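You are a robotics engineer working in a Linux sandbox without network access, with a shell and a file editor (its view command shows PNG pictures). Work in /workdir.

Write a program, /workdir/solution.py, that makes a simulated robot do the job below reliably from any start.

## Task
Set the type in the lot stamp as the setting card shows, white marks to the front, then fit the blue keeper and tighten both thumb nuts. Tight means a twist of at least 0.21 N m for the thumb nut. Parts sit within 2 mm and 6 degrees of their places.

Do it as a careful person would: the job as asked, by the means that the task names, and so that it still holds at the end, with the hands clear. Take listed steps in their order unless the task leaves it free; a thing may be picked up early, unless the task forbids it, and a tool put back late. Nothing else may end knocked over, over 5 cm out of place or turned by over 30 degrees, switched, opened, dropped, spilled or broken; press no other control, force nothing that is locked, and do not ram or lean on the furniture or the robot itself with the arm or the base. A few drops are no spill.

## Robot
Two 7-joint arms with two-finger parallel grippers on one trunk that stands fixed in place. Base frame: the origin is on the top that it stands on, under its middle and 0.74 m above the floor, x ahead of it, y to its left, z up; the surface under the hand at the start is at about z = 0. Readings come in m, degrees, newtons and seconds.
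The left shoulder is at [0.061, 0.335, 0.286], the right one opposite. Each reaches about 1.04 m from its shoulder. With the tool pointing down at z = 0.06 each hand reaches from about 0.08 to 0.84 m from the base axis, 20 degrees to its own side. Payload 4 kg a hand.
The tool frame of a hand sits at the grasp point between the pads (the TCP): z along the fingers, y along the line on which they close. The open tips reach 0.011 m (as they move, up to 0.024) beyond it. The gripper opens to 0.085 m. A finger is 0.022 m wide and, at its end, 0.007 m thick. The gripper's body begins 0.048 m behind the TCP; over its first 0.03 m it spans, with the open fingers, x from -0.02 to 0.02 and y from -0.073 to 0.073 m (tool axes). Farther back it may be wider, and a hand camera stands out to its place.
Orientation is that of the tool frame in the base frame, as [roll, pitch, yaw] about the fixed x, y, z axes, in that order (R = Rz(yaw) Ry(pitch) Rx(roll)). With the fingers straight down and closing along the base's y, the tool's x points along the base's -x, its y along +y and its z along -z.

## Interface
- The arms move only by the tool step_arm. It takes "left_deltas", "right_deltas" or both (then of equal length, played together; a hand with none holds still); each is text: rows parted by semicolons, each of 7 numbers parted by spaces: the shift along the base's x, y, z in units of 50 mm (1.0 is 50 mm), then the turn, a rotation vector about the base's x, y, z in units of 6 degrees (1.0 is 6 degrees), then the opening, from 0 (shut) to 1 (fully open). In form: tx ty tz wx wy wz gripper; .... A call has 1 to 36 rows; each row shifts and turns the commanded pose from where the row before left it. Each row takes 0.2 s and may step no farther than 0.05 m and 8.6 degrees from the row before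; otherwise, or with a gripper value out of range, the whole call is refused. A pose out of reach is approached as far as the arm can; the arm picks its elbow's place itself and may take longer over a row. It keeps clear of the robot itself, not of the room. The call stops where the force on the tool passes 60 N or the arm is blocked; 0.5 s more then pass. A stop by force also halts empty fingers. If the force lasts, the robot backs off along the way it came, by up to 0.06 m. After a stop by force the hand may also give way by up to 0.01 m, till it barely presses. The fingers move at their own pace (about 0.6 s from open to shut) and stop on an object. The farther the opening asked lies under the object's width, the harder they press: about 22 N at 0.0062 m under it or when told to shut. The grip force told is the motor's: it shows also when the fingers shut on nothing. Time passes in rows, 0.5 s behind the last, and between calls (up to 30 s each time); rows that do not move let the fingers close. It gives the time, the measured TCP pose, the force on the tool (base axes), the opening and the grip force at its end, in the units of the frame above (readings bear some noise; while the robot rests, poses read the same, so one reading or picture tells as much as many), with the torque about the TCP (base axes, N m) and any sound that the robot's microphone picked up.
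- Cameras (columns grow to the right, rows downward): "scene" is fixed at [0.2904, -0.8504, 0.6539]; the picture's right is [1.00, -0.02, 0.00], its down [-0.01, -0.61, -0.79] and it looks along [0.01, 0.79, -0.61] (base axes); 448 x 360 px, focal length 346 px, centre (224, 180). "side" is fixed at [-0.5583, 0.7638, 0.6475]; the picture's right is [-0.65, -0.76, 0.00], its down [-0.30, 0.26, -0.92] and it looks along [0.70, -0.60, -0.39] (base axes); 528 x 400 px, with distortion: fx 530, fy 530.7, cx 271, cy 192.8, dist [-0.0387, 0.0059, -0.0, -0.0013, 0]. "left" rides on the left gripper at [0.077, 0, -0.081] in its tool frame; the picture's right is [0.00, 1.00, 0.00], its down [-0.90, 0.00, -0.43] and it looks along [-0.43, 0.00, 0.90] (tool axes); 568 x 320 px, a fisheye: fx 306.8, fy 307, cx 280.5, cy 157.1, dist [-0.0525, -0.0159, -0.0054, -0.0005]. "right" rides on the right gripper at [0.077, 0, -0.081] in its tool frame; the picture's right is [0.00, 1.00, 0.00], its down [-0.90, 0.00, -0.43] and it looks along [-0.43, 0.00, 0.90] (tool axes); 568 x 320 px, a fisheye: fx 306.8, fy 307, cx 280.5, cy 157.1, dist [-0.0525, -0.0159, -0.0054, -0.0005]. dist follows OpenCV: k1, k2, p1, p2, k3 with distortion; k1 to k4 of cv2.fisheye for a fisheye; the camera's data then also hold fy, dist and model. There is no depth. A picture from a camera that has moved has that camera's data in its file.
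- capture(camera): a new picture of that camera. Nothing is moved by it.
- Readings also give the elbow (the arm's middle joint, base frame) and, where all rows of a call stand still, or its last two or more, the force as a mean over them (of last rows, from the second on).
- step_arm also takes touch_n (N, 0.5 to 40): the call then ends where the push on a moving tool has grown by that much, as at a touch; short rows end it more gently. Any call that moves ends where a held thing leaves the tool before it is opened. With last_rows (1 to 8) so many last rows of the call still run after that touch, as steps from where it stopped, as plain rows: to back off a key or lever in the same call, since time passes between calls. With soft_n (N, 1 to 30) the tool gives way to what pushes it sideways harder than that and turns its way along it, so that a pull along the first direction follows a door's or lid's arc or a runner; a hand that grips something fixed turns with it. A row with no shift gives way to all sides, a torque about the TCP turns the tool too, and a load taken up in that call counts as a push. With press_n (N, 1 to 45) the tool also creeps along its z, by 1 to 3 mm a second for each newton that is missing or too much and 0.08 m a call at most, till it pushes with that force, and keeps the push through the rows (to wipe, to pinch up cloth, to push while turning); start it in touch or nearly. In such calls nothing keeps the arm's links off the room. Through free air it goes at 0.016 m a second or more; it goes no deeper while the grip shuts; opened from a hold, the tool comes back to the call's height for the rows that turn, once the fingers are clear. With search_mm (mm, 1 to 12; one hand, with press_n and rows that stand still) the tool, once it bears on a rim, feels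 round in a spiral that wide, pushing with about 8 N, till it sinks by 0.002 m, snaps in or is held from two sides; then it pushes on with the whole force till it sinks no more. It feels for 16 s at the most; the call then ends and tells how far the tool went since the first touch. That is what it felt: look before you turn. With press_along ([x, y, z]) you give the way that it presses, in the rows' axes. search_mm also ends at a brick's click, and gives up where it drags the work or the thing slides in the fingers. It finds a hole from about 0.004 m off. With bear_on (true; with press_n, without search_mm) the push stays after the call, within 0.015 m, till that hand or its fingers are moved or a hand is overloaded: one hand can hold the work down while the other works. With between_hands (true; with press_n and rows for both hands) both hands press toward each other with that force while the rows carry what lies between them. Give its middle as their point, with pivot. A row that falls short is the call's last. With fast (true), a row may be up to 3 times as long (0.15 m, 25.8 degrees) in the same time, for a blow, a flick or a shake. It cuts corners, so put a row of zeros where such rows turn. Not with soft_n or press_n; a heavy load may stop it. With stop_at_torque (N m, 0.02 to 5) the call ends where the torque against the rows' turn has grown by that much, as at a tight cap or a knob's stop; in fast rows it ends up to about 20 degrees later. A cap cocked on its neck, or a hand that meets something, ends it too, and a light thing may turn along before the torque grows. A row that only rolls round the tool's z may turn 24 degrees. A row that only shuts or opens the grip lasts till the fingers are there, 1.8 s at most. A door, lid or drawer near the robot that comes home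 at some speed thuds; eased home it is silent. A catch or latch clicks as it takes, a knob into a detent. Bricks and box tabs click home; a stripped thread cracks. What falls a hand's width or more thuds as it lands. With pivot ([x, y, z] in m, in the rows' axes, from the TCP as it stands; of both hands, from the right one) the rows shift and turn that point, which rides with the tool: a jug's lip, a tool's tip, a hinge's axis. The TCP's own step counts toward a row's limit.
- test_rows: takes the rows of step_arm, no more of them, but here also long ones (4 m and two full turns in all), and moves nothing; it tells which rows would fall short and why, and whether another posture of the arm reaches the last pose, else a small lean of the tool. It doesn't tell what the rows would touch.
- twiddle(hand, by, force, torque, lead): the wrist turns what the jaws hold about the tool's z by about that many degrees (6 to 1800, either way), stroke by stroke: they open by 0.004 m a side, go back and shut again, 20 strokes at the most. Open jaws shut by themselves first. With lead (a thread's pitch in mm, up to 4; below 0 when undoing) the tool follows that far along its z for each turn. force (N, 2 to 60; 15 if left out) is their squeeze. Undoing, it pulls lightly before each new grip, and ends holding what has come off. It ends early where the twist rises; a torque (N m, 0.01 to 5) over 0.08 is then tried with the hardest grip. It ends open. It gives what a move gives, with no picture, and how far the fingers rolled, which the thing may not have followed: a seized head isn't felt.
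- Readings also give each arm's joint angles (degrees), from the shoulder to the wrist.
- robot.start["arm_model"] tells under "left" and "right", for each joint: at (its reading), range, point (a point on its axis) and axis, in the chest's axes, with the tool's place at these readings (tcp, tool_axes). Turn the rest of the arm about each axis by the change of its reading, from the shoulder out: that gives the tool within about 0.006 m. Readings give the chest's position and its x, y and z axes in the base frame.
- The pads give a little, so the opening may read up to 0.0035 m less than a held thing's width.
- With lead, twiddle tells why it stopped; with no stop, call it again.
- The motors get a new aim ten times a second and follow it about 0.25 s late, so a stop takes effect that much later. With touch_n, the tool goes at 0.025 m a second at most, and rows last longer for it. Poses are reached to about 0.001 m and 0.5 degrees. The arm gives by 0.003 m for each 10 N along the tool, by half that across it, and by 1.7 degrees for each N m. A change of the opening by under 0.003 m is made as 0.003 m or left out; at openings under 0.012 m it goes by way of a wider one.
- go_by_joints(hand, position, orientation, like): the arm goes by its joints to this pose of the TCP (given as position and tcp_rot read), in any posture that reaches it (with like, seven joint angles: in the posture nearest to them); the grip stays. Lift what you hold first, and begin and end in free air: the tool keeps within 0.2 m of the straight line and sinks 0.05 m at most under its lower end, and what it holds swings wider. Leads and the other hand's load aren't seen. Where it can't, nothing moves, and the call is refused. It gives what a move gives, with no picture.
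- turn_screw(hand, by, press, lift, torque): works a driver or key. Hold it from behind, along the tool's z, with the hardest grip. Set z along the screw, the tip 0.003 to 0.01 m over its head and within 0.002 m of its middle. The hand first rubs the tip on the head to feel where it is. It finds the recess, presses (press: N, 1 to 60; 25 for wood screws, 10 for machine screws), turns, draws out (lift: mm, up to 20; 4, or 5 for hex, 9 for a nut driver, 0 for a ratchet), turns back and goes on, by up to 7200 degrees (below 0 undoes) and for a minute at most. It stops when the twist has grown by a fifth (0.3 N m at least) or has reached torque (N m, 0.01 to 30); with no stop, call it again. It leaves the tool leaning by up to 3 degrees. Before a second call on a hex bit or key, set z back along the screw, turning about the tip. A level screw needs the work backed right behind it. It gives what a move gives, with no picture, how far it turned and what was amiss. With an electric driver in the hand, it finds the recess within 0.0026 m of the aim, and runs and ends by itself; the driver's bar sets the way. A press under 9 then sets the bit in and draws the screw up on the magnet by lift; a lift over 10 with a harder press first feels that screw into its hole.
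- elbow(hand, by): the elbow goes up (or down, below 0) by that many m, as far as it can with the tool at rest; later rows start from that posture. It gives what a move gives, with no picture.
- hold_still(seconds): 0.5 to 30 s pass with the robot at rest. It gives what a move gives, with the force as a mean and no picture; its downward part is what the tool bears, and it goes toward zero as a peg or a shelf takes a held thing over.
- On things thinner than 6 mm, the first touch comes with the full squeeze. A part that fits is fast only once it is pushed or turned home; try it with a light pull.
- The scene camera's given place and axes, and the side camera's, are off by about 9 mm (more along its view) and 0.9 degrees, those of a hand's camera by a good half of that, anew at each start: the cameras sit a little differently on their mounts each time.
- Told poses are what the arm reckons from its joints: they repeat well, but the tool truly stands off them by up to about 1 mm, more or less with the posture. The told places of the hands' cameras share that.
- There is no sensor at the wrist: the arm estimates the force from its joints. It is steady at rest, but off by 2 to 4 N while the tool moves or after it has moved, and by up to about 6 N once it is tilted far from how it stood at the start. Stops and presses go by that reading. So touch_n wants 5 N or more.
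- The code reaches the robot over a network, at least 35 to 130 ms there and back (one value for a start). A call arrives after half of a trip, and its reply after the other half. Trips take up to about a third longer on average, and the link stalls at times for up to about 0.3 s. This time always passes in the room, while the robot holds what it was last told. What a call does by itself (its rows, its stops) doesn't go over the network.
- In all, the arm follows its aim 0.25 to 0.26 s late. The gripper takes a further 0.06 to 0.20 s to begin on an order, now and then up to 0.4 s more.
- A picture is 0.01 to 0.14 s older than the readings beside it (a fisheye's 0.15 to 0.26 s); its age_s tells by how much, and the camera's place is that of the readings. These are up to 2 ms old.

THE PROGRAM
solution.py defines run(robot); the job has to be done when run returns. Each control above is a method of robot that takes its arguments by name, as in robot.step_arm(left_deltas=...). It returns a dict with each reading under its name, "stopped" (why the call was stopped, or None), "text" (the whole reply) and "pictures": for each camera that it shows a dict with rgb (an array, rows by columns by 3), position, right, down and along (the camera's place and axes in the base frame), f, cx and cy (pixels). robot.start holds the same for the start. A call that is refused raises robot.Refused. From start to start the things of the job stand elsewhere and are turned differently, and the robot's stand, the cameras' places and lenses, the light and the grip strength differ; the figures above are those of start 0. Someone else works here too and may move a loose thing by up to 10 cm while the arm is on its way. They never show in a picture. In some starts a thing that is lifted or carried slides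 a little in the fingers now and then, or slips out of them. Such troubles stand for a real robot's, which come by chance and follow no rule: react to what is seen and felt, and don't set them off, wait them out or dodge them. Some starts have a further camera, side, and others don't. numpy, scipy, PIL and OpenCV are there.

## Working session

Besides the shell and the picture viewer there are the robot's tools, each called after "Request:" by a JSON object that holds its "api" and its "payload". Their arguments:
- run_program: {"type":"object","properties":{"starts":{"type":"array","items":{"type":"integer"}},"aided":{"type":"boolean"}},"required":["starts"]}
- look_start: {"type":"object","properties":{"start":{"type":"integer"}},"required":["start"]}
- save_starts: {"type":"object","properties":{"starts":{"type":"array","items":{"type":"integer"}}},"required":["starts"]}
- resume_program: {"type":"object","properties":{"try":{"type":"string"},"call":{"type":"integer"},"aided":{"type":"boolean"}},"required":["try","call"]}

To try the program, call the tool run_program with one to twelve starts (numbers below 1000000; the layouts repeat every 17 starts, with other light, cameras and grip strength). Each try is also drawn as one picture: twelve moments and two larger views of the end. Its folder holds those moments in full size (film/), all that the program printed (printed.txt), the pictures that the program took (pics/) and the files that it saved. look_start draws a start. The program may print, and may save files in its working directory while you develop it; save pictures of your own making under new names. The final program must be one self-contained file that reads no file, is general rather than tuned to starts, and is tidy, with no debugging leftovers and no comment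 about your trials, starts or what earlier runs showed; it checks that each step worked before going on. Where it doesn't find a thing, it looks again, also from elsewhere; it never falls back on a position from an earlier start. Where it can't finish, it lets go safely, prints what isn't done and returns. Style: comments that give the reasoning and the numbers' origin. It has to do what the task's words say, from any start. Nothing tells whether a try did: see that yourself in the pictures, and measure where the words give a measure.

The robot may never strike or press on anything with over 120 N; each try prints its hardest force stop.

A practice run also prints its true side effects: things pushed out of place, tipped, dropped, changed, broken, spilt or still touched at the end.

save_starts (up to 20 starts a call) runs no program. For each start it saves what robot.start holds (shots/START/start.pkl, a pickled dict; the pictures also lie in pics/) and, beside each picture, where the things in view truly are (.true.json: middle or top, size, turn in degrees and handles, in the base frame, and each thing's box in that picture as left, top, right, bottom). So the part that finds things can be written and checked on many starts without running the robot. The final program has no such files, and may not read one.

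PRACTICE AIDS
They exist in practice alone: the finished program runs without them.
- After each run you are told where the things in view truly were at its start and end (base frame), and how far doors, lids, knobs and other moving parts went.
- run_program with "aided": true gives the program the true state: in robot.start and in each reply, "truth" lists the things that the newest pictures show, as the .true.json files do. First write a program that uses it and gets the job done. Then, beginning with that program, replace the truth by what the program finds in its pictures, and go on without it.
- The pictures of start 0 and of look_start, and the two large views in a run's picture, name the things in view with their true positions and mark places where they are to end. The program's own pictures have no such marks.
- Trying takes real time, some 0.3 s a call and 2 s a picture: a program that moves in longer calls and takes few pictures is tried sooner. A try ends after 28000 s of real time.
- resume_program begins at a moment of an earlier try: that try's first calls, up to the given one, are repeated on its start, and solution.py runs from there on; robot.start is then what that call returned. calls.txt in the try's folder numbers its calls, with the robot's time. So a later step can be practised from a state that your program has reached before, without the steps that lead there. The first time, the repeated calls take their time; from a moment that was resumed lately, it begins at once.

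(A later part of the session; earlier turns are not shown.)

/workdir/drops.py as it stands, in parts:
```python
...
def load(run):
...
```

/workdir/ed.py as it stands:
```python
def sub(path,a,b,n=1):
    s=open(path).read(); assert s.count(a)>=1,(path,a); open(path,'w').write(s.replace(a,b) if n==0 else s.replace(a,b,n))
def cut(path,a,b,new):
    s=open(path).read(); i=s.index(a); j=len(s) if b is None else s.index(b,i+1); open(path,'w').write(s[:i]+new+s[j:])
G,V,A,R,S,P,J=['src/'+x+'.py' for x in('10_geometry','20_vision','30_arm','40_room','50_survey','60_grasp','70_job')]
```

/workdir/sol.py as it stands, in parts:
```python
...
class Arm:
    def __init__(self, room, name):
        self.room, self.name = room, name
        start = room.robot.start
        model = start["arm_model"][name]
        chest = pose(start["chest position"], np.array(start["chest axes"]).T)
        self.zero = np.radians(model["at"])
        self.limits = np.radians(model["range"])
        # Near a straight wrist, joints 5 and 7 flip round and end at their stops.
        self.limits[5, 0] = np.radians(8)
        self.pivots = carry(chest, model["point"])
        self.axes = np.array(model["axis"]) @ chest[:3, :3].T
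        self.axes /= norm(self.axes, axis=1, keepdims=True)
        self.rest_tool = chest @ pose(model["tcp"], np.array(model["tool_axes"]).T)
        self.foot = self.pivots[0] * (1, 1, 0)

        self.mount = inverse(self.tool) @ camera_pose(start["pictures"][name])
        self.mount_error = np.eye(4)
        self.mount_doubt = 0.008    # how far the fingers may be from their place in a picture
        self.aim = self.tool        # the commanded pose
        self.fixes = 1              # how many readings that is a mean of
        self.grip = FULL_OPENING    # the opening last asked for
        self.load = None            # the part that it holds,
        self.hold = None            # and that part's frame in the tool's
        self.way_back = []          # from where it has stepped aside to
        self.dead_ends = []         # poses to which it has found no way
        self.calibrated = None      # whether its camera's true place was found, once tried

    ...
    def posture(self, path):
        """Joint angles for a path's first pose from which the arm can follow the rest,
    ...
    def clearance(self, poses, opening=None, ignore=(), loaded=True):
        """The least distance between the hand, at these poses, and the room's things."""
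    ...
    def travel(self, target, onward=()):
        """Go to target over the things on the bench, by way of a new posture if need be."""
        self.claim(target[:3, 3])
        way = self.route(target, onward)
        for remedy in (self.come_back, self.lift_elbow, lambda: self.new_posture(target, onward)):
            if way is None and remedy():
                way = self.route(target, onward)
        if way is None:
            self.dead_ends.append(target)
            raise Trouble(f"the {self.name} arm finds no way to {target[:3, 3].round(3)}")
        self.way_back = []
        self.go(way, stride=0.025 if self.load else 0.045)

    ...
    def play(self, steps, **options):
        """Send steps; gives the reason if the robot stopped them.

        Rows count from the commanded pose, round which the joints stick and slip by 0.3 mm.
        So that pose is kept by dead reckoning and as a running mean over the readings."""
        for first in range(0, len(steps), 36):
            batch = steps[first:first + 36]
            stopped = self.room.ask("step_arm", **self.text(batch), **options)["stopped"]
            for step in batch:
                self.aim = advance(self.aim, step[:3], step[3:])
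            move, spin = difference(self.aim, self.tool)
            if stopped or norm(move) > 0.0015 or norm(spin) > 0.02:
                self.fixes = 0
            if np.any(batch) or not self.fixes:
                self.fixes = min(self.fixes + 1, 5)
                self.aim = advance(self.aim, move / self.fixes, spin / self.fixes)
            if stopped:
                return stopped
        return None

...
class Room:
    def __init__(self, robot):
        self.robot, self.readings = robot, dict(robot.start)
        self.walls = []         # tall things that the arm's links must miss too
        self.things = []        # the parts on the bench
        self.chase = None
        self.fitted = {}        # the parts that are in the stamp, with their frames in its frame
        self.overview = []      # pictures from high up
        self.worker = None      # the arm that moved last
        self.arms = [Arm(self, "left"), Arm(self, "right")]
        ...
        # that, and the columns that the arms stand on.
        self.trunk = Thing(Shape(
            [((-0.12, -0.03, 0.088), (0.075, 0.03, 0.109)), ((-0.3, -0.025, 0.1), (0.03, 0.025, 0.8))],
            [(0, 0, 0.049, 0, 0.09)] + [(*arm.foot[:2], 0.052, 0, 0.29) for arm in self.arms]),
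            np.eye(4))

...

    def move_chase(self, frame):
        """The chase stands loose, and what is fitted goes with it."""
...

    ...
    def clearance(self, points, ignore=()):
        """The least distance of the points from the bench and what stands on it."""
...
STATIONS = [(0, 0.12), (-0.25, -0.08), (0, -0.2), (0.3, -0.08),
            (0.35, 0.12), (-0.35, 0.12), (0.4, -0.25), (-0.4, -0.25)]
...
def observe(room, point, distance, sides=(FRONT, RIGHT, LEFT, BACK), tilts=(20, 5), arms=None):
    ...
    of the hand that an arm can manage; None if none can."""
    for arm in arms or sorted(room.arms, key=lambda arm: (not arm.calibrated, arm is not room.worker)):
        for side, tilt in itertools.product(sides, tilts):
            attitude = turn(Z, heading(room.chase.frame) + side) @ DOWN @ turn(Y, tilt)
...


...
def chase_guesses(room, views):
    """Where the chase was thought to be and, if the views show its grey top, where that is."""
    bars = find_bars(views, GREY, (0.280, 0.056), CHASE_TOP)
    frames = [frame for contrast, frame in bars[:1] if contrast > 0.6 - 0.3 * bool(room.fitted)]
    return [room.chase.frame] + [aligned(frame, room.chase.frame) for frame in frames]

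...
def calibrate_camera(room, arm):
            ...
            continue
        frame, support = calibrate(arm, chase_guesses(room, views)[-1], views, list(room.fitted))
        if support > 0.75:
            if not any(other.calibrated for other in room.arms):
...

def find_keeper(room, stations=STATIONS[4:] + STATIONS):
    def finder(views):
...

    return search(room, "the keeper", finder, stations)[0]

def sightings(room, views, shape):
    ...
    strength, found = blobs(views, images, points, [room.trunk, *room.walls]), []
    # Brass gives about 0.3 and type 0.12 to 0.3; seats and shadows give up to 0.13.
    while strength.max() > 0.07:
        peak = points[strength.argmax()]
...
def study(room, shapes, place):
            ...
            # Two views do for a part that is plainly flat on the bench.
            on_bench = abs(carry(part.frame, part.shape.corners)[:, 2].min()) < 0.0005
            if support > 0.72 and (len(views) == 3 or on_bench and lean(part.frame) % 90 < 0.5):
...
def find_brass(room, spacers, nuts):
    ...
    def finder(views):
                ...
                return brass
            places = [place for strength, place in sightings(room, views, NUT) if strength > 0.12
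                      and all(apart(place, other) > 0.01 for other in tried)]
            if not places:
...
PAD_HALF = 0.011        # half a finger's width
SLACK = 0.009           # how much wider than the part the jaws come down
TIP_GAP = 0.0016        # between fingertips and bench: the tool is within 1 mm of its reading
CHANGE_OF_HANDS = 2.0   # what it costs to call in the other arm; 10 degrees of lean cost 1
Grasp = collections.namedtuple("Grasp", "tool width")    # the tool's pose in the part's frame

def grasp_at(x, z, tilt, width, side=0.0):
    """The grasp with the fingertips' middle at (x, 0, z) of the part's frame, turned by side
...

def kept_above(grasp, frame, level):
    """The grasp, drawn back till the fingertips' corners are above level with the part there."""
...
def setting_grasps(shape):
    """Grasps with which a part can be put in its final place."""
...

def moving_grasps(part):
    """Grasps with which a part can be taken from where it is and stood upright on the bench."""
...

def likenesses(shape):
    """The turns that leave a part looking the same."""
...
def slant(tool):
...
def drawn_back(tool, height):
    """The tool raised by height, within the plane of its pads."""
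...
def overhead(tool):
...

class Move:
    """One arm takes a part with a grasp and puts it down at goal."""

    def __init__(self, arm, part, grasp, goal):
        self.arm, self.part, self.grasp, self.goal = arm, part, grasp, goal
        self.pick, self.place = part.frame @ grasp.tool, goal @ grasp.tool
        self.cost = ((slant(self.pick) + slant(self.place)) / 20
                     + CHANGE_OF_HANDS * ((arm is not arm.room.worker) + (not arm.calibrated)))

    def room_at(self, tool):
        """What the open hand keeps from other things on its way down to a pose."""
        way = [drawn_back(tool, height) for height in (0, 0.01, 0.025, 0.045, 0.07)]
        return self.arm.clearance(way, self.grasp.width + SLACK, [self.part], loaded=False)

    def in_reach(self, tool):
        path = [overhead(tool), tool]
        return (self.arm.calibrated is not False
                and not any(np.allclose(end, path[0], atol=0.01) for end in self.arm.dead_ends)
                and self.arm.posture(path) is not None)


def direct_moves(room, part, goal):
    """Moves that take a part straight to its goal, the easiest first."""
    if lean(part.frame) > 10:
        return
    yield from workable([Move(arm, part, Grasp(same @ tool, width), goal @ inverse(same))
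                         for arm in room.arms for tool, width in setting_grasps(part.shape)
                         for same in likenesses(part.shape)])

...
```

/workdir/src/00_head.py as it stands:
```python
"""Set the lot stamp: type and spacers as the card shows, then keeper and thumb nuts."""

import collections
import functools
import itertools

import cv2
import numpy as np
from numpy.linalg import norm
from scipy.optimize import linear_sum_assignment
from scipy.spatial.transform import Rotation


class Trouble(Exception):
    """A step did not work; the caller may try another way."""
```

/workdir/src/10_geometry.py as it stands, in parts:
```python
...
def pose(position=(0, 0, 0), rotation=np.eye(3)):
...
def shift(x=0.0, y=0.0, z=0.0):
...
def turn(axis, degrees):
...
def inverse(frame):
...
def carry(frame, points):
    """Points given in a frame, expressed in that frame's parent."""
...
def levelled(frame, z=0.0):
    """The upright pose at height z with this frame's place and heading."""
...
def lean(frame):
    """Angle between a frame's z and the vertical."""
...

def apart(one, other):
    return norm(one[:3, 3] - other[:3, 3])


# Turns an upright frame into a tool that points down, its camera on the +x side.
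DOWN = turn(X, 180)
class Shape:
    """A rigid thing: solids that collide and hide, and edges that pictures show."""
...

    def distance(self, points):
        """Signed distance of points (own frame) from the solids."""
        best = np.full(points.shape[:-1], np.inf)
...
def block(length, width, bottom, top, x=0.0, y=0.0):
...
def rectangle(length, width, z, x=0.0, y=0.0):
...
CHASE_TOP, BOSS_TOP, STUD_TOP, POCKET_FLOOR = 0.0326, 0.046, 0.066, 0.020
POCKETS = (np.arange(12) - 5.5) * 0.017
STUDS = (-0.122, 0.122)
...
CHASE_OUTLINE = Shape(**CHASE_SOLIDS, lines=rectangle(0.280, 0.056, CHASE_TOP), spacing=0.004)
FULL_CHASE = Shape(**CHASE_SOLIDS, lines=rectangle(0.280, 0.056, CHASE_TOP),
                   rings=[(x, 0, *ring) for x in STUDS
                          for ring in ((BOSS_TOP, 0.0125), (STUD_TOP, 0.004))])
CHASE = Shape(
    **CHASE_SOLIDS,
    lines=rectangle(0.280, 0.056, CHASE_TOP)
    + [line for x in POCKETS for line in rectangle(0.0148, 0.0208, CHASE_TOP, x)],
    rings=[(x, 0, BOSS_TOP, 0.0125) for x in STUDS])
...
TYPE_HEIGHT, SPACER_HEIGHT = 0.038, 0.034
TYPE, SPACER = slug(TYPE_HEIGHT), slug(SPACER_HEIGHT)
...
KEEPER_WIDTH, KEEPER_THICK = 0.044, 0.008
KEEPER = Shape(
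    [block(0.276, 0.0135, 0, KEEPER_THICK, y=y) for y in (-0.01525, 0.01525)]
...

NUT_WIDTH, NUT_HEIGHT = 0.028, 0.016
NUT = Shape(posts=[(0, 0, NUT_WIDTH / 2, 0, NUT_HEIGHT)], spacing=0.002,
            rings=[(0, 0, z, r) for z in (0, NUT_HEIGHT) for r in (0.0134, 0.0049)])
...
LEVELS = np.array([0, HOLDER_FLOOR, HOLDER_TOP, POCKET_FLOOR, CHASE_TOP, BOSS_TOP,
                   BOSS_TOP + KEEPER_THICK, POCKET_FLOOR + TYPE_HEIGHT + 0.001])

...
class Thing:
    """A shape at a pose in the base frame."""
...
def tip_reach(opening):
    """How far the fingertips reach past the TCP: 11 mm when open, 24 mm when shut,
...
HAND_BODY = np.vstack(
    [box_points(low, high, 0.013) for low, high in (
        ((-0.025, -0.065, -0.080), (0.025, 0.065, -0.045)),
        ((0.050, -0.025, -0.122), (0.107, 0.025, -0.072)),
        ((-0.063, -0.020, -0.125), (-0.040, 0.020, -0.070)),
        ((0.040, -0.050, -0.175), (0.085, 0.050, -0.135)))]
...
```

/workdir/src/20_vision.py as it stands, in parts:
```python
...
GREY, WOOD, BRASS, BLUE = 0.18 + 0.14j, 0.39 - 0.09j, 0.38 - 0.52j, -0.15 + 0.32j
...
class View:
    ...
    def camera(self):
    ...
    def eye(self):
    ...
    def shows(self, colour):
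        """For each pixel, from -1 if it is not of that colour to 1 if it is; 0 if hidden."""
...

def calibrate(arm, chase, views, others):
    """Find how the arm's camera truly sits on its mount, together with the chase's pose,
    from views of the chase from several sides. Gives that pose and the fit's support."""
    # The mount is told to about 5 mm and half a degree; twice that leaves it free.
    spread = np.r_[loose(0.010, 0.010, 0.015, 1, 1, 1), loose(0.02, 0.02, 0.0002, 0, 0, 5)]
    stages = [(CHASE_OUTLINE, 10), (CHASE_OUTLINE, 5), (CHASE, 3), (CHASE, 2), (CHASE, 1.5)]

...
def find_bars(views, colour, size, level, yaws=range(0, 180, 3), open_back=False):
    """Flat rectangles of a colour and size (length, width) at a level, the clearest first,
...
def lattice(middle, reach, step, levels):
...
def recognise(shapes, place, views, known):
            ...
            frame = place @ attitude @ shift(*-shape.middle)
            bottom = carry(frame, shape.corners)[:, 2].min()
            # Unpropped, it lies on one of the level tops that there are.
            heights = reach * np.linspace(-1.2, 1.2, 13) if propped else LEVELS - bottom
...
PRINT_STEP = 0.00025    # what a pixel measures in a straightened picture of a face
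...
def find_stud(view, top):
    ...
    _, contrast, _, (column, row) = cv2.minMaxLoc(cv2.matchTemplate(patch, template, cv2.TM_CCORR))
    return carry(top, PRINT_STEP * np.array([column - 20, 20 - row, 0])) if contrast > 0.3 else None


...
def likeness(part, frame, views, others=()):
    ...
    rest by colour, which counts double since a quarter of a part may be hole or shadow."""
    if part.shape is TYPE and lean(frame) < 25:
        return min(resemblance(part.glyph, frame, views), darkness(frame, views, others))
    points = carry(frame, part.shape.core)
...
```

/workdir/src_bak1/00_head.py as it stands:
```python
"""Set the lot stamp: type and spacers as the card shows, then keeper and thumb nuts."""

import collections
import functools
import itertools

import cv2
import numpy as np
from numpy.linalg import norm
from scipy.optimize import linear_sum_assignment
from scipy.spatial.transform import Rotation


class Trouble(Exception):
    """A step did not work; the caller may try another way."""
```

```bash
cd /workdir && cat > e.py <<'EOF'
from ed import *
H='src/00_head.py'
sub(H,"import functools\n","import functools\nimport heapq\n")

# ---- geometry
cut(G,"KEEPER = Shape(","NUT_WIDTH, NUT_HEIGHT",'''KEEPER_TOP = BOSS_TOP + KEEPER_THICK


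def plate(bottom):
    """The keeper: a bar with a slot for the heads of the type and a hole for each stud."""
    top = bottom + KEEPER_THICK
    return Shape([block(0.276, 0.0135, bottom, top, y=y) for y in (-0.01525, 0.01525)]
                 + [block(0.0345, KEEPER_WIDTH, bottom, top, x=x) for x in (-0.12075, 0.12075)],
                 lines=[line for z in (bottom, top) for line
                        in rectangle(0.276, KEEPER_WIDTH, z) + rectangle(0.207, 0.017, z)],
                 rings=[(x, 0, top, 0.0052) for x in STUDS])


KEEPER, COVERED_CHASE = plate(0), plate(BOSS_TOP)

''')
sub(G,"BOSS_TOP + KEEPER_THICK, POCKET_FLOOR + TYPE_HEIGHT + 0.001])","KEEPER_TOP, POCKET_FLOOR + TYPE_HEIGHT + 0.001])")
sub(G,'''    def distance(self, points):
        """Signed distance of points (own frame)''','''    def span(self, frame):
        """The lowest and the highest level that the shape reaches at frame."""
        levels = carry(frame, self.corners)[:, 2]
        return levels.min(), levels.max()

    def distance(self, points):
        """Signed distance of points (own frame)''')
sub(G,'''def apart(one, other):
    return norm(one[:3, 3] - other[:3, 3])
''','''def apart(one, other):
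    """The distance between two frames as seen from above."""
    return norm(one[:2, 3] - other[:2, 3])
''')

# ---- vision
sub(V,"            bottom = carry(frame, shape.corners)[:, 2].min()\n","            bottom = shape.span(frame)[0]\n")
sub(V,'''def calibrate(arm, chase, views, others):
    """Find how the arm's camera truly sits on its mount, together with the chase's pose,
    from views of the chase from several sides. Gives that pose and the fit's support."""''',
'''def calibrate(arm, chase, views, outline, detail, others):
    """Find how the arm's camera truly sits on its mount, together with the chase's pose,
    from views of the chase from several sides. Gives that pose and the fit's support."""''')
sub(V,"[(CHASE_OUTLINE, 10), (CHASE_OUTLINE, 5), (CHASE, 3), (CHASE, 2), (CHASE, 1.5)]","[(outline, 10), (outline, 5), (detail, 3), (detail, 2), (detail, 1.5)]")
sub(V,'''    return carry(top, PRINT_STEP * np.array([column - 20, 20 - row, 0])) if contrast > 0.3 else None
''','''    # The stud gives 0.5 to 0.9, other places on the keeper up to 0.45.
    if contrast < 0.45:
        return None
    return carry(top, PRINT_STEP * np.array([column - 20, 20 - row, 0]))
''')
sub(V,"    if part.shape is TYPE and lean(frame) < 25:\n","    if part.shape is TYPE and lean(frame) < 25 and not part.tumbled:\n")

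# ---- arm
sub(A,'''        self.hold = None            # and that part's frame in the tool's
''','''        self.hold = None            # that part's frame in the tool's,
        self.load_width = None      # the opening when it was gripped,
        self.load_origin = None     # and its frame then
''')
sub(A,"# poses to which it has found no way","# poses that it has tried for in vain")
sub(A,'''            self.dead_ends.append(target)
''','''            self.dead_ends.append([target, *onward][-1])
''')
sub(A,'''            if stopped:
                return stopped
''','''            if stopped and self.load and "left the tool" in stopped:
                raise Trouble(f"the {self.load.name} has slipped out of the fingers")
            if stopped:
                return stopped
''')

# ---- room
sub(R,'''            [((-0.12, -0.03, 0.088), (0.075, 0.03, 0.109)), ((-0.3, -0.025, 0.1), (0.03, 0.025, 0.8))],
''','''            [((-0.12, -0.03, 0.088), (0.075, 0.03, 0.109)),
             ((-0.3, -0.025, 0.1), (0.03, 0.025, 0.8))],
''')
sub(R,'''    def move_chase(self, frame):''','''    def forget(self, part):
        self.things = [thing for thing in self.things if thing is not part]

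    def note(self, part, frame):
        """The part is at rest there."""
        self.forget(part)
        part.frame = frame
        self.things.append(part)

    def chase_looks(self, frame):
        """The chase's outline, its finer edges and what hides them, if it is at frame.
        Once the row is full its pockets mislead, and once the keeper is on, that is what shows."""
        inside = [Thing(part.shape, frame @ local) for part, local in self.fitted.items()
                  if part.shape is not KEEPER]
        if len(self.fitted) > len(POCKETS):
            return COVERED_CHASE, COVERED_CHASE, inside
        return CHASE_OUTLINE, CHASE if len(inside) < len(POCKETS) else FULL_CHASE, inside

    def move_chase(self, frame):''')

# ---- survey
sub(S,'''    for arm in arms or sorted(room.arms, key=lambda arm: (not arm.calibrated, arm is not room.worker)):
''','''    arms = arms or sorted(room.arms, key=lambda arm: (not arm.calibrated, arm is not room.worker))
    for arm in arms:
''')
sub(S,'''    """Where the chase was thought to be and, if the views show its grey top, where that is."""
    bars = find_bars(views, GREY, (0.280, 0.056), CHASE_TOP)
''','''    """Where the chase was thought to be and, if the views show its top, where that is."""
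    if len(room.fitted) > len(POCKETS):
        bars = find_bars(views, BLUE, (0.276, KEEPER_WIDTH), KEEPER_TOP)
    else:
        bars = find_bars(views, GREY, (0.280, 0.056), CHASE_TOP)
''')
sub(S,'''        frame, support = calibrate(arm, chase_guesses(room, views)[-1], views, list(room.fitted))
''','''        frame = chase_guesses(room, views)[-1]
        frame, support = calibrate(arm, frame, views, *room.chase_looks(frame))
''')
sub(S,"def find_keeper(room, stations=STATIONS[4:] + STATIONS):","def find_keeper(room):")
sub(S,'"the keeper", finder, stations)[0]','"the keeper", finder)[0]')
sub(S,"    # Brass gives about 0.3 and type 0.12 to 0.3; seats and shadows give up to 0.13.\n",
      "    # Type gives 0.12 to 0.3 and shadows up to 0.13; brass over 0.3 and wood up to 0.2.\n")
sub(S,"abs(carry(part.frame, part.shape.corners)[:, 2].min()) < 0.0005","abs(part.shape.span(part.frame)[0]) < 0.0005")
sub(S,"if strength > 0.12\n","if strength > 0.15\n")

# ---- grasps
cut(P,"def grasp_at(","def kept_above",'''def grasp_at(x, z, tilt, width):
    """The grasp with the fingertips' middle at (x, 0, z) of the part's frame. A positive tilt,
    about the closing line, raises the camera."""
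    return Grasp(shift(x, 0, z) @ DOWN @ turn(Y, tilt) @ shift(z=-tip_reach(width)), width)


''')
cut(P,"def moving_grasps(","def likenesses",'''def moving_grasps(shape):
    """Every grasp worth trying on a part that may lie anyhow: across it or from end to end,
    from all round, at the pads' middle or nearer their edges, with the tips more or less deep."""
    turns = [turn(Z, side) for side in range(0, 360, {NUT: 30, KEEPER: 180}.get(shape, 90))]
    turns += [turn(X, 90), turn(X, -90)] * (shape in (TYPE, SPACER))
    aside = 0.03 if shape is KEEPER else 0.006
    for axes, tilt, x, depth in itertools.product(turns, range(0, 360, 15), (0, -aside, aside),
                                                  (0.006, 0)):
        width = round(np.ptp(shape.corners @ axes[:3, 1]), 3)
        yield Grasp(pose(shape.middle) @ axes @ turn(Y, tilt) @ DOWN
                    @ shift(x, 0, depth - tip_reach(width)), width)


def bite(shape, grasp):
    """The area, in square millimetres, over which each pad bears on the part."""
    pad = lattice((0, 0), PAD_HALF - 0.001, 0.002, [0])[:, [0, 2, 1]]
    pad += (tip_reach(grasp.width) - PAD_HALF) * Z
    return min(4 * (shape.distance(carry(grasp.tool, pad + y * Y)) < 0).sum()
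               for y in (grasp.width / 2 - 0.001, 0.001 - grasp.width / 2))


''')
cut(P,"class Move:","def direct_moves",'''class Move:
    """One arm takes a part with a grasp and puts it down at goal."""

    def __init__(self, arm, part, grasp, goal, cost=0.0):
        self.arm, self.part, self.grasp, self.goal = arm, part, grasp, goal
        self.pick, self.place = part.frame @ grasp.tool, goal @ grasp.tool
        self.cost = (cost + (slant(self.pick) + slant(self.place)) / 20
                     + CHANGE_OF_HANDS * ((arm is not arm.room.worker) + (not arm.calibrated)))

    def crowding(self, tool):
        """The cost of the open hand's way down to a pose: the fingers need a millimetre of
        room and like five; the rest of the hand, whose size is less sure, likes twenty."""
        way = [drawn_back(tool, height) for height in (0, 0.01, 0.025, 0.045, 0.07)]
        gap = self.arm.clearance(way, self.grasp.width + SLACK, [self.part], loaded=False)
        if gap < 0.001:
            return np.inf
        body = self.arm.room.clearance(carry(tool, HAND_BODY), [self.part])
        return 2 * max(0, 1 - gap / 0.005) + 2 * max(0, 1 - body / 0.02)

    def strain(self, tool):
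        """No cost if the arm can come down on a pose, else an endless one."""
        possible = (self.arm.calibrated is not False
                    and not any(np.allclose(end, tool, atol=0.01) for end in self.arm.dead_ends)
                    and self.arm.posture([overhead(tool), tool]) is not None)
        return 0.0 if possible else np.inf


''')
cut(P,"def direct_moves",None,'''def cheapest(moves):
    """The cheapest of the moves that has room and is in reach; None if there is none. The
    tests are slow, so each is made only when a move's turn has come, and is then kept."""
    costs = {}
    queue = sorted((move.cost, index, 0) for index, move in enumerate(moves))
    while queue:
        cost, index, done = heapq.heappop(queue)
        move = moves[index]
        if done == 4:
            return move
        tool = move.place if done % 2 else move.pick
        # Room is a matter of a millimetre, reach of a centimetre.
        test, key = ((move.crowding, (move.grasp.width, *tool.round(4).flat)) if done < 2
                     else (move.strain, (move.arm, *tool.round(2).flat)))
        if key not in costs:
            costs[key] = test(tool)
        if costs[key] < np.inf:
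            heapq.heappush(queue, (cost + costs[key], index, done + 1))
    return None


def direct_move(room, part, goal):
    """The easiest move that takes a part straight to its goal; None if there is none."""
    if lean(part.frame) > 10 or part.tumbled:
        return None
    return cheapest([Move(arm, part, Grasp(same @ tool, width), goal @ inverse(same))
                     for arm in room.arms for tool, width in setting_grasps(part.shape)
                     for same in likenesses(part.shape)])


def free_spots(room, part):
    """Upright poses on the bench in front of the chase, with room for the hand all round:
    the best place, and the next best that lie well apart, each with four headings."""
    rated = []
    for x, y in itertools.product(np.arange(-0.2, 0.21, 0.04), np.arange(-0.26, -0.07, 0.02)):
        spot = levelled(room.chase.frame @ shift(x, y))
        points = carry(spot, part.shape.corners) * (1, 1, 0) + 0.004 * Z
        points = np.linspace(points, points.mean(0), 8)
        gap = min(thing.distance(points).min() for thing in room.obstacles if thing is not part)
        reach = [norm(spot[:3, 3] - arm.foot) for arm in room.arms]
        # With the tool upright an arm works best from 0.3 to 0.6 m off its foot.
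        awkward = sum(max(0.3 - r, r - 0.6, 0) for r in reach)
        if gap > 0.015:
            rated.append((20 * max(0.045 - gap, 0) + 3 * awkward + apart(spot, part.frame), spot))
    spots = []
    for _, spot in sorted(rated, key=lambda entry: entry[0]):
        if all(apart(spot, other) > 0.07 for other in spots):
            spots.append(spot)
    sides = (0, 180) if part.shape is KEEPER else (0, 90, 180, 270)
    return [spot @ turn(Z, side) for spot in spots[:3] for side in sides]


def detour(room, part):
    """The easiest move that puts a part on a free spot, for a better grasp from there. Camera
    and wrist keep the hand within 35 degrees one way and 65 the other, so it turns a part by a
    quarter at most: a piece that is head down or hemmed in is first laid on its side."""
    shape, spots, moves = part.shape, free_spots(room, part), []
    floor = shape.span(part.frame)[0] + TIP_GAP
    picks = [kept_above(grasp, part.frame, floor) for grasp in moving_grasps(shape)
             if slant(part.frame @ grasp.tool) < 66]
    attitudes = [(np.eye(4), 0)]
    if shape in (TYPE, SPACER):
        attitudes += [(turn(axis, way), 5) for axis in (X, Y) for way in (90, -90)]
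    for attitude, cost in attitudes:
        stance = attitude @ shift(*-shape.middle)
        stance = shift(z=-shape.span(stance)[0]) @ stance
        for grasp in picks:
            if slant(stance @ grasp.tool) < 66:
                grasp = kept_above(grasp, stance, TIP_GAP)
                # The grasp that sets type bears on 130 square millimetres.
                area = bite(shape, grasp)
                moves += [Move(arm, part, grasp, spot @ stance, cost + 100 / area + rank / 20)
                          for rank, spot in enumerate(spots) for arm in room.arms if area >= 60]
    return cheapest(moves)
''')
EOF
python3 e.py && grep -n "apart(" src/*.py && grep -h "confirm\|locate_chase\|sight " runs/029_start5/trace.txt | tail -42; cat mock.py dry.py
```

```text
src/10_geometry.py:81:def apart(one, other):
src/50_survey.py:150:        known = any(thing.shape is HOLDER and apart(thing.frame, frame) < 0.05
src/50_survey.py:264:                      and all(apart(place, other) > 0.01 for other in tried)]
src/60_grasp.py:160:            rated.append((20 * max(0.045 - gap, 0) + 3 * awkward + apart(spot, part.frame), spot))
src/60_grasp.py:163:        if all(apart(spot, other) > 0.07 for other in spots):
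src/70_job.py:62:    if apart(room.chase.frame, pose(point)) > 0.04:
src/70_job.py:277:    return apart(arm.tool @ arm.hold, arm.taken_from) < 0.02
src/70_job.py:335:        if part.shape is not NUT and apart(part.frame, goal) < 0.09 and in_place(room, part, goal):
 586.8 #395 confirm True (185.6 -161.7 0.0|122.3 0.0) sup 0.90 like 1.00
 598.3 #402 sight (56.8 -1.1 85.1|1.2 0.8) hold (-3.8 -0.4 -38.3|-0.0 0.5 0.0) sup 0.96 0.82 like 1.00 chase (376.5, -130.0, -90.7)
 601.2 #405 sight (60.1 0.7 36.6|-0.5 0.0) hold (-3.7 -0.5 -38.3|0.0 0.6 -0.2) sup 0.88 0.82 like 1.00 chase (375.6, -129.4, -90.56)
 608.6 #410 confirm True (60.0 0.3 20.0|-0.0 0.0) sup 0.95 like 1.00
 614.1 #414 confirm True (-383.6 25.6 8.0|-0.4 0.0) sup 0.82 like 0.83
 619.3 #418 confirm True (-383.8 25.7 8.0|-0.2 0.0) sup 0.86 like 0.90
 631.7 #425 sight (75.5 -0.3 85.4|-0.1 0.4) hold (-3.3 -0.6 -39.0|0.0 0.3 0.1) sup 0.96 0.88 like 0.80 chase (376.2, -129.7, -90.62)
 634.7 #428 sight (76.1 0.4 36.5|-0.3 0.1) hold (-3.4 -0.5 -39.0|0.0 0.4 0.0) sup 0.82 0.68 like 0.90 chase (376.0, -129.5, -90.56)
 641.9 #433 confirm True (76.6 0.3 20.0|-0.1 0.0) sup 0.88 like 0.88
 657.1 #439 confirm True (257.2 31.7 8.0|0.9 0.0) sup 0.81 like 0.79
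 662.2 #443 confirm True (256.9 31.6 8.0|1.1 0.0) sup 0.81 like 0.87
 671.5 #450 sight (93.6 -0.2 86.8|-0.5 0.0) hold (-3.2 -0.2 -38.1|-0.0 0.0 -0.0) sup 0.97 0.76 like 0.78 chase (375.0, -128.9, -89.99)
 674.8 #453 sight (92.9 0.1 36.7|-0.1 0.3) hold (-3.5 -0.3 -38.1|-0.0 0.3 -0.1) sup 0.86 0.85 like 0.89 chase (374.7, -128.6, -90.0)
 681.9 #458 confirm True (93.6 0.3 20.0|-0.0 0.0) sup 0.88 like 0.87
 693.8 #463 locate_chase sup 0.92 0.92 0.93 0.93 (375.1, -129.3, -89.89)
 697.3 #467 locate_chase sup 0.90 0.90 0.90 0.90 (375.6, -129.5, -89.77)
 701.2 #471 confirm True (-39.9 -112.4 0.0|-167.5 0.0) sup 0.99 like 0.58 0.81 0.41 1.00
 706.6 #475 confirm True (-39.4 -112.6 0.0|-167.6 0.0) sup 0.85 like 1.00
 711.2 #479 confirm True (-39.4 -112.8 0.0|-167.5 0.0) sup 0.95 like 1.00
 724.9 #486 sight (-0.9 0.2 102.6|-0.2 0.1) hold (-0.2 -0.2 -23.3|0.0 -0.2 -0.0) sup 0.75 like 1.00 chase (375.6, -129.5, -89.77)
 727.7 #489 sight (-0.2 0.5 70.5|-0.1 0.1) hold (-0.3 -0.3 -23.3|0.0 -0.3 -0.0) sup 0.78 like 1.00 chase (375.6, -129.5, -89.77)
 736.0 #494 confirm True (-0.0 -0.1 46.0|-0.1 0.0) sup 0.98 like 1.00
 742.3 #498 confirm True (314.2 -56.6 0.0|89.6 0.0) sup 1.00 like 1.00
 746.8 #502 confirm True (314.3 -57.7 0.0|89.6 0.0) sup 0.81 like 1.00
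 759.1 #509 sight (-124.2 0.6 93.2|0.2 0.1) hold (-1.8 -0.2 -31.5|0.0 -0.2 0.0) sup 0.93 1.00 like 1.00 chase (374.6, -129.6, -89.97)
 761.6 #512 sight (-122.3 0.7 70.0|0.2 0.2) hold (-1.7 -0.3 -31.5|0.0 -0.3 0.0) sup 1.00 like 1.00 chase (374.6, -129.6, -89.97)
 824.3 #516 confirm True (-122.7 -0.2 59.9|0.2 0.1) sup 0.51 like 1.00
 898.3 #520 confirm True (-122.3 -0.2 56.3|0.2 0.1) sup 0.67 like 1.00
 952.2 #524 confirm True (-122.4 -0.3 54.8|0.2 0.1) sup 0.89 like 1.00
 964.9 #527 confirm True (-122.5 -0.4 54.4|0.2 0.1) sup 0.89 like 1.00
 977.6 #530 confirm True (-122.7 -0.2 54.0|0.2 0.1) sup 0.91 like 1.00
 980.4 #533 confirm True (-122.6 -0.1 54.0|-0.0 0.0) sup 0.96 like 1.00
 995.6 #539 confirm True (170.3 -61.2 0.0|92.1 0.0) sup 0.77 like 1.00
 999.9 #543 confirm True (170.0 -61.3 0.0|92.1 0.0) sup 0.63 like 1.00
1010.5 #550 sight (120.6 -1.5 94.1|0.1 0.2) hold (-1.4 -0.4 -31.3|-0.0 0.0 0.0) sup 0.84 0.95 like 1.00 chase (375.0, -129.9, -89.88)
1013.1 #553 sight (122.3 -0.1 70.2|0.1 0.2) hold (-1.4 -0.4 -31.3|-0.0 -0.1 0.0) sup 1.00 like 1.00 chase (375.0, -129.9, -89.88)
1077.8 #557 confirm True (121.8 -0.4 60.2|0.1 0.2) sup 0.81 like 1.00
1151.8 #561 confirm True (121.8 -0.4 56.5|0.1 0.2) sup 0.86 like 1.00
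1204.0 #565 confirm True (121.8 -0.5 54.0|0.1 0.2) sup 0.95 like 1.00
1216.9 #568 confirm True (121.6 -0.4 53.6|0.1 0.2) sup 0.96 like 1.00
1231.6 #571 confirm True (121.5 -0.4 53.8|0.1 0.2) sup 0.98 like 1.00
1234.4 #574 confirm True (121.8 0.1 54.0|-0.0 0.0) sup 0.93 like 1.00
"""Kinematic stand-in built from the published arm model, for checking plans offline."""
import numpy as np,pickle
from sol import *
import lay
class Mock:
    class Refused(Exception): pass
    def __init__(s,n):
        s.start=lay.start(n); s.R=Room(s); s.arms={a.name:a for a in s.R.arms}
        s.q={k:a.joints for k,a in s.arms.items()}; s.w={k:.085 for k in s.q}; s.t=0; s.calls={}; s.least=1; s.bad=[]
    def cnt(s,k): s.calls[k]=s.calls.get(k,0)+1
    def reply(s,stopped=None):
        r={'time':s.t,'stopped':stopped,'text':''}
        for k,a in s.arms.items():
            T,_,p=a.forward(s.q[k]); r[k+'_position']=T[:3,3].tolist(); r[k+'_tcp_rot']=Rotation.from_matrix(T[:3,:3]).as_euler('xyz',True).tolist()
            r[k+'_joint angles']=np.degrees(s.q[k]).round(2).tolist(); r[k+'_grip_width']=s.w[k]; r[k+'_elbow']=p[3]; r[k+'_force']=[0,0,0]
        return r
    def skel(s,k,q):
        T,_,p=s.arms[k].forward(q); P=[s.arms[k].foot,p[1],p[3],p[5],carry(T,(0,0,-.06))]
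        return np.vstack([np.linspace(a,b,8) for a,b in zip(P,P[1:])]+[carry(T,[(.06,0,-.1)])])
    def gap(s,k,q):
        o='left' if k=='right' else 'right'
        return norm(s.skel(k,q)[:,None]-s.skel(o,s.q[o])[None],axis=2).min()-.095
    def sim(s,kw):
        k='left' if 'left_deltas' in kw else 'right'; a=s.arms[k]; T=a.forward(s.q[k])[0]; path=[]
        for r in kw[k+'_deltas'].split(';'):
            v=np.array(r.split(),float); T=advance(T,v[:3]*.05,np.radians(v[3:6]*6)); path.append(T)
        tr=a.follow(s.q[k],path)
        ok=tr is not None and (tr>a.limits[:,0]-.1*np.eye(7)[5]).all() and (tr<a.limits[:,1]).all()
        g=min(s.gap(k,q) for q in tr[::-2]) if ok else 0
        return k,tr,ok,g,len(path),v[6]
    def test_rows(s,**kw):
        s.cnt('test'); k,tr,ok,g,n,_=s.sim(kw); return {'text':'every row is in reach' if ok and g>.01 else 'fall short'}
    def step_arm(s,**kw):
        s.cnt('step'); k,tr,ok,g,n,w=s.sim(kw); s.t+=n*.2+.5; s.w[k]=w*.085
        if not ok: s.bad.append('limit'); return s.reply('blocked')
        s.least=min(s.least,g); s.q[k]=tr[-1]; return s.reply()
    def hold_still(s,seconds): s.t+=seconds; return s.reply()
    def elbow(s,hand,by):
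        s.cnt('elbow'); a=s.arms[hand]; q=s.q[hand]; T=a.forward(q)[0]
        for _ in range(60):
            _,J,p=a.forward(q); n=np.linalg.svd(J)[2][-1]
            c=[a.follow(q+d*.05*n,[T]) for d in(1,-1)]; c=[t[-1] for t in c if t is not None and (t[-1]>a.limits[:,0]).all() and (t[-1]<a.limits[:,1]).all()]
            c=[x for x in c if a.forward(x)[2][3,2]>p[3,2]+1e-5]
            if not c: break
            q=c[0]
        s.q[hand]=q; s.t+=3; return s.reply()
    def go_by_joints(s,hand,position,like,orientation):
        s.cnt('joints'); a=s.arms[hand]; tr=a.follow(np.radians(like),[pose(position,Rotation.from_euler('xyz',orientation,True).as_matrix())])
        if tr is None: raise s.Refused('no')
        s.q[hand]=tr[-1]; s.t+=5; return s.reply()
import sys,time,numpy as np,lay
from sol import *
from mock import Mock
SEAT={}
for row,(x0,y) in zip(('12345','7CFGJ','KPR'),((-.384,-.08),(-.384,.03),(.216,.03))):
    for i,c in enumerate(row): SEAT[c]=(x0+.042*i,y)
CARDS={0:(0.568,-0.075,-85)}
def world(n):
    m=Mock(n); room=Room(m); T=lay.truths(n); C=lay.chase_of(T)
    room.chase=Thing(CHASE,C,'chase'); room.things=[room.chase]+[Thing(HOLDER,C@shift(x,y),'holder') for x,y in((-.3,-.08),(-.3,.03),(.3,.03))]
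    room.things+=[Thing(TYPE,C@shift(*SEAT[c],.008),c) for c in SEAT]
    room.walls=[Thing(Shape([((-2,.33,0),(2,1,2))]),C)]
    card=C@shift(0,.14)
    for t in T:
        F=flat(*t['centre'][:2],t['yaw'])
        if 'card' in t['name']: card=F@shift(0,-.0965)
        if 'nut' in t['name']: room.things.append(Thing(NUT,F,'nut'))
        if 'keeper' in t['name']: room.things.append(Thing(KEEPER,F,'keeper'))
        if 'spacer' in t['name']:
            if t['tilt']==90: F=F@shift(z=.01)@turn(X,90)@shift(z=-.017)
            if t['tilt']==61: F=F@shift(z=.014)@turn(Y,-61)@shift(z=-.017)
            room.things.append(Thing(SPACER,F,'_'))
    room.walls.append(Thing(CARD,card@turn(X,62)))
    room.worker=room.arms[n!=10]
    return m,room
def do(m,room,part,goals,log):
    for k in range(3):
        t=time.time(); final=True
        mv=next(direct_moves(room,part,goals),None)
        if mv is None: final=False; mv=next(detours(room,part),None)
        if mv is None: log.append(part.name+':NONE'); return
        a=mv.arm; log.append('%s:%s%d/%d%s'%(part.name,a.name[0],slant(mv.pick).round(),slant(mv.place).round(),'' if final else '*'))
        try:
            a.set_grip(.085); a.travel(overhead(mv.pick),[mv.pick]); a.set_grip(mv.grasp.width); a.go([mv.pick]); room.things.remove(part); a.load=Thing(part.shape,inverse(mv.grasp.tool))
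            a.go([overhead(mv.pick)]); a.travel(overhead(mv.place),[mv.place]); a.go([mv.place]); a.load=None; part.frame=mv.goal; room.things.append(part); a.go([overhead(mv.place)])
        except Trouble as e: log.append('TROUBLE(%s)'%e); a.load=None; return
        if time.time()-t>8: log.append('[%ds]'%(time.time()-t))
        if final: return
if __name__=='__main__':
  for n in map(int,sys.argv[1:]):
    t=time.time(); m,room=world(n); C=room.chase.frame; log=[]; done=[]
    for a in room.arms: a.go([at_height(a.tool,.36)])
    for c,x in list(zip('1KRG_3452_7P',POCKETS))+[('keeper',0),('nut',-.122),('nut',.122)]:
        p=[t for t in room.things if t.name==c and t not in done][0]; done.append(p)
        G=C@shift(x,0,{'keeper':.046,'nut':.054}.get(c,.02))
        do(m,room,p,G,log)
    print(n,' '.join(log),'|',round(m.t),m.calls,round(m.least,3),m.bad,round(time.time()-t))
```

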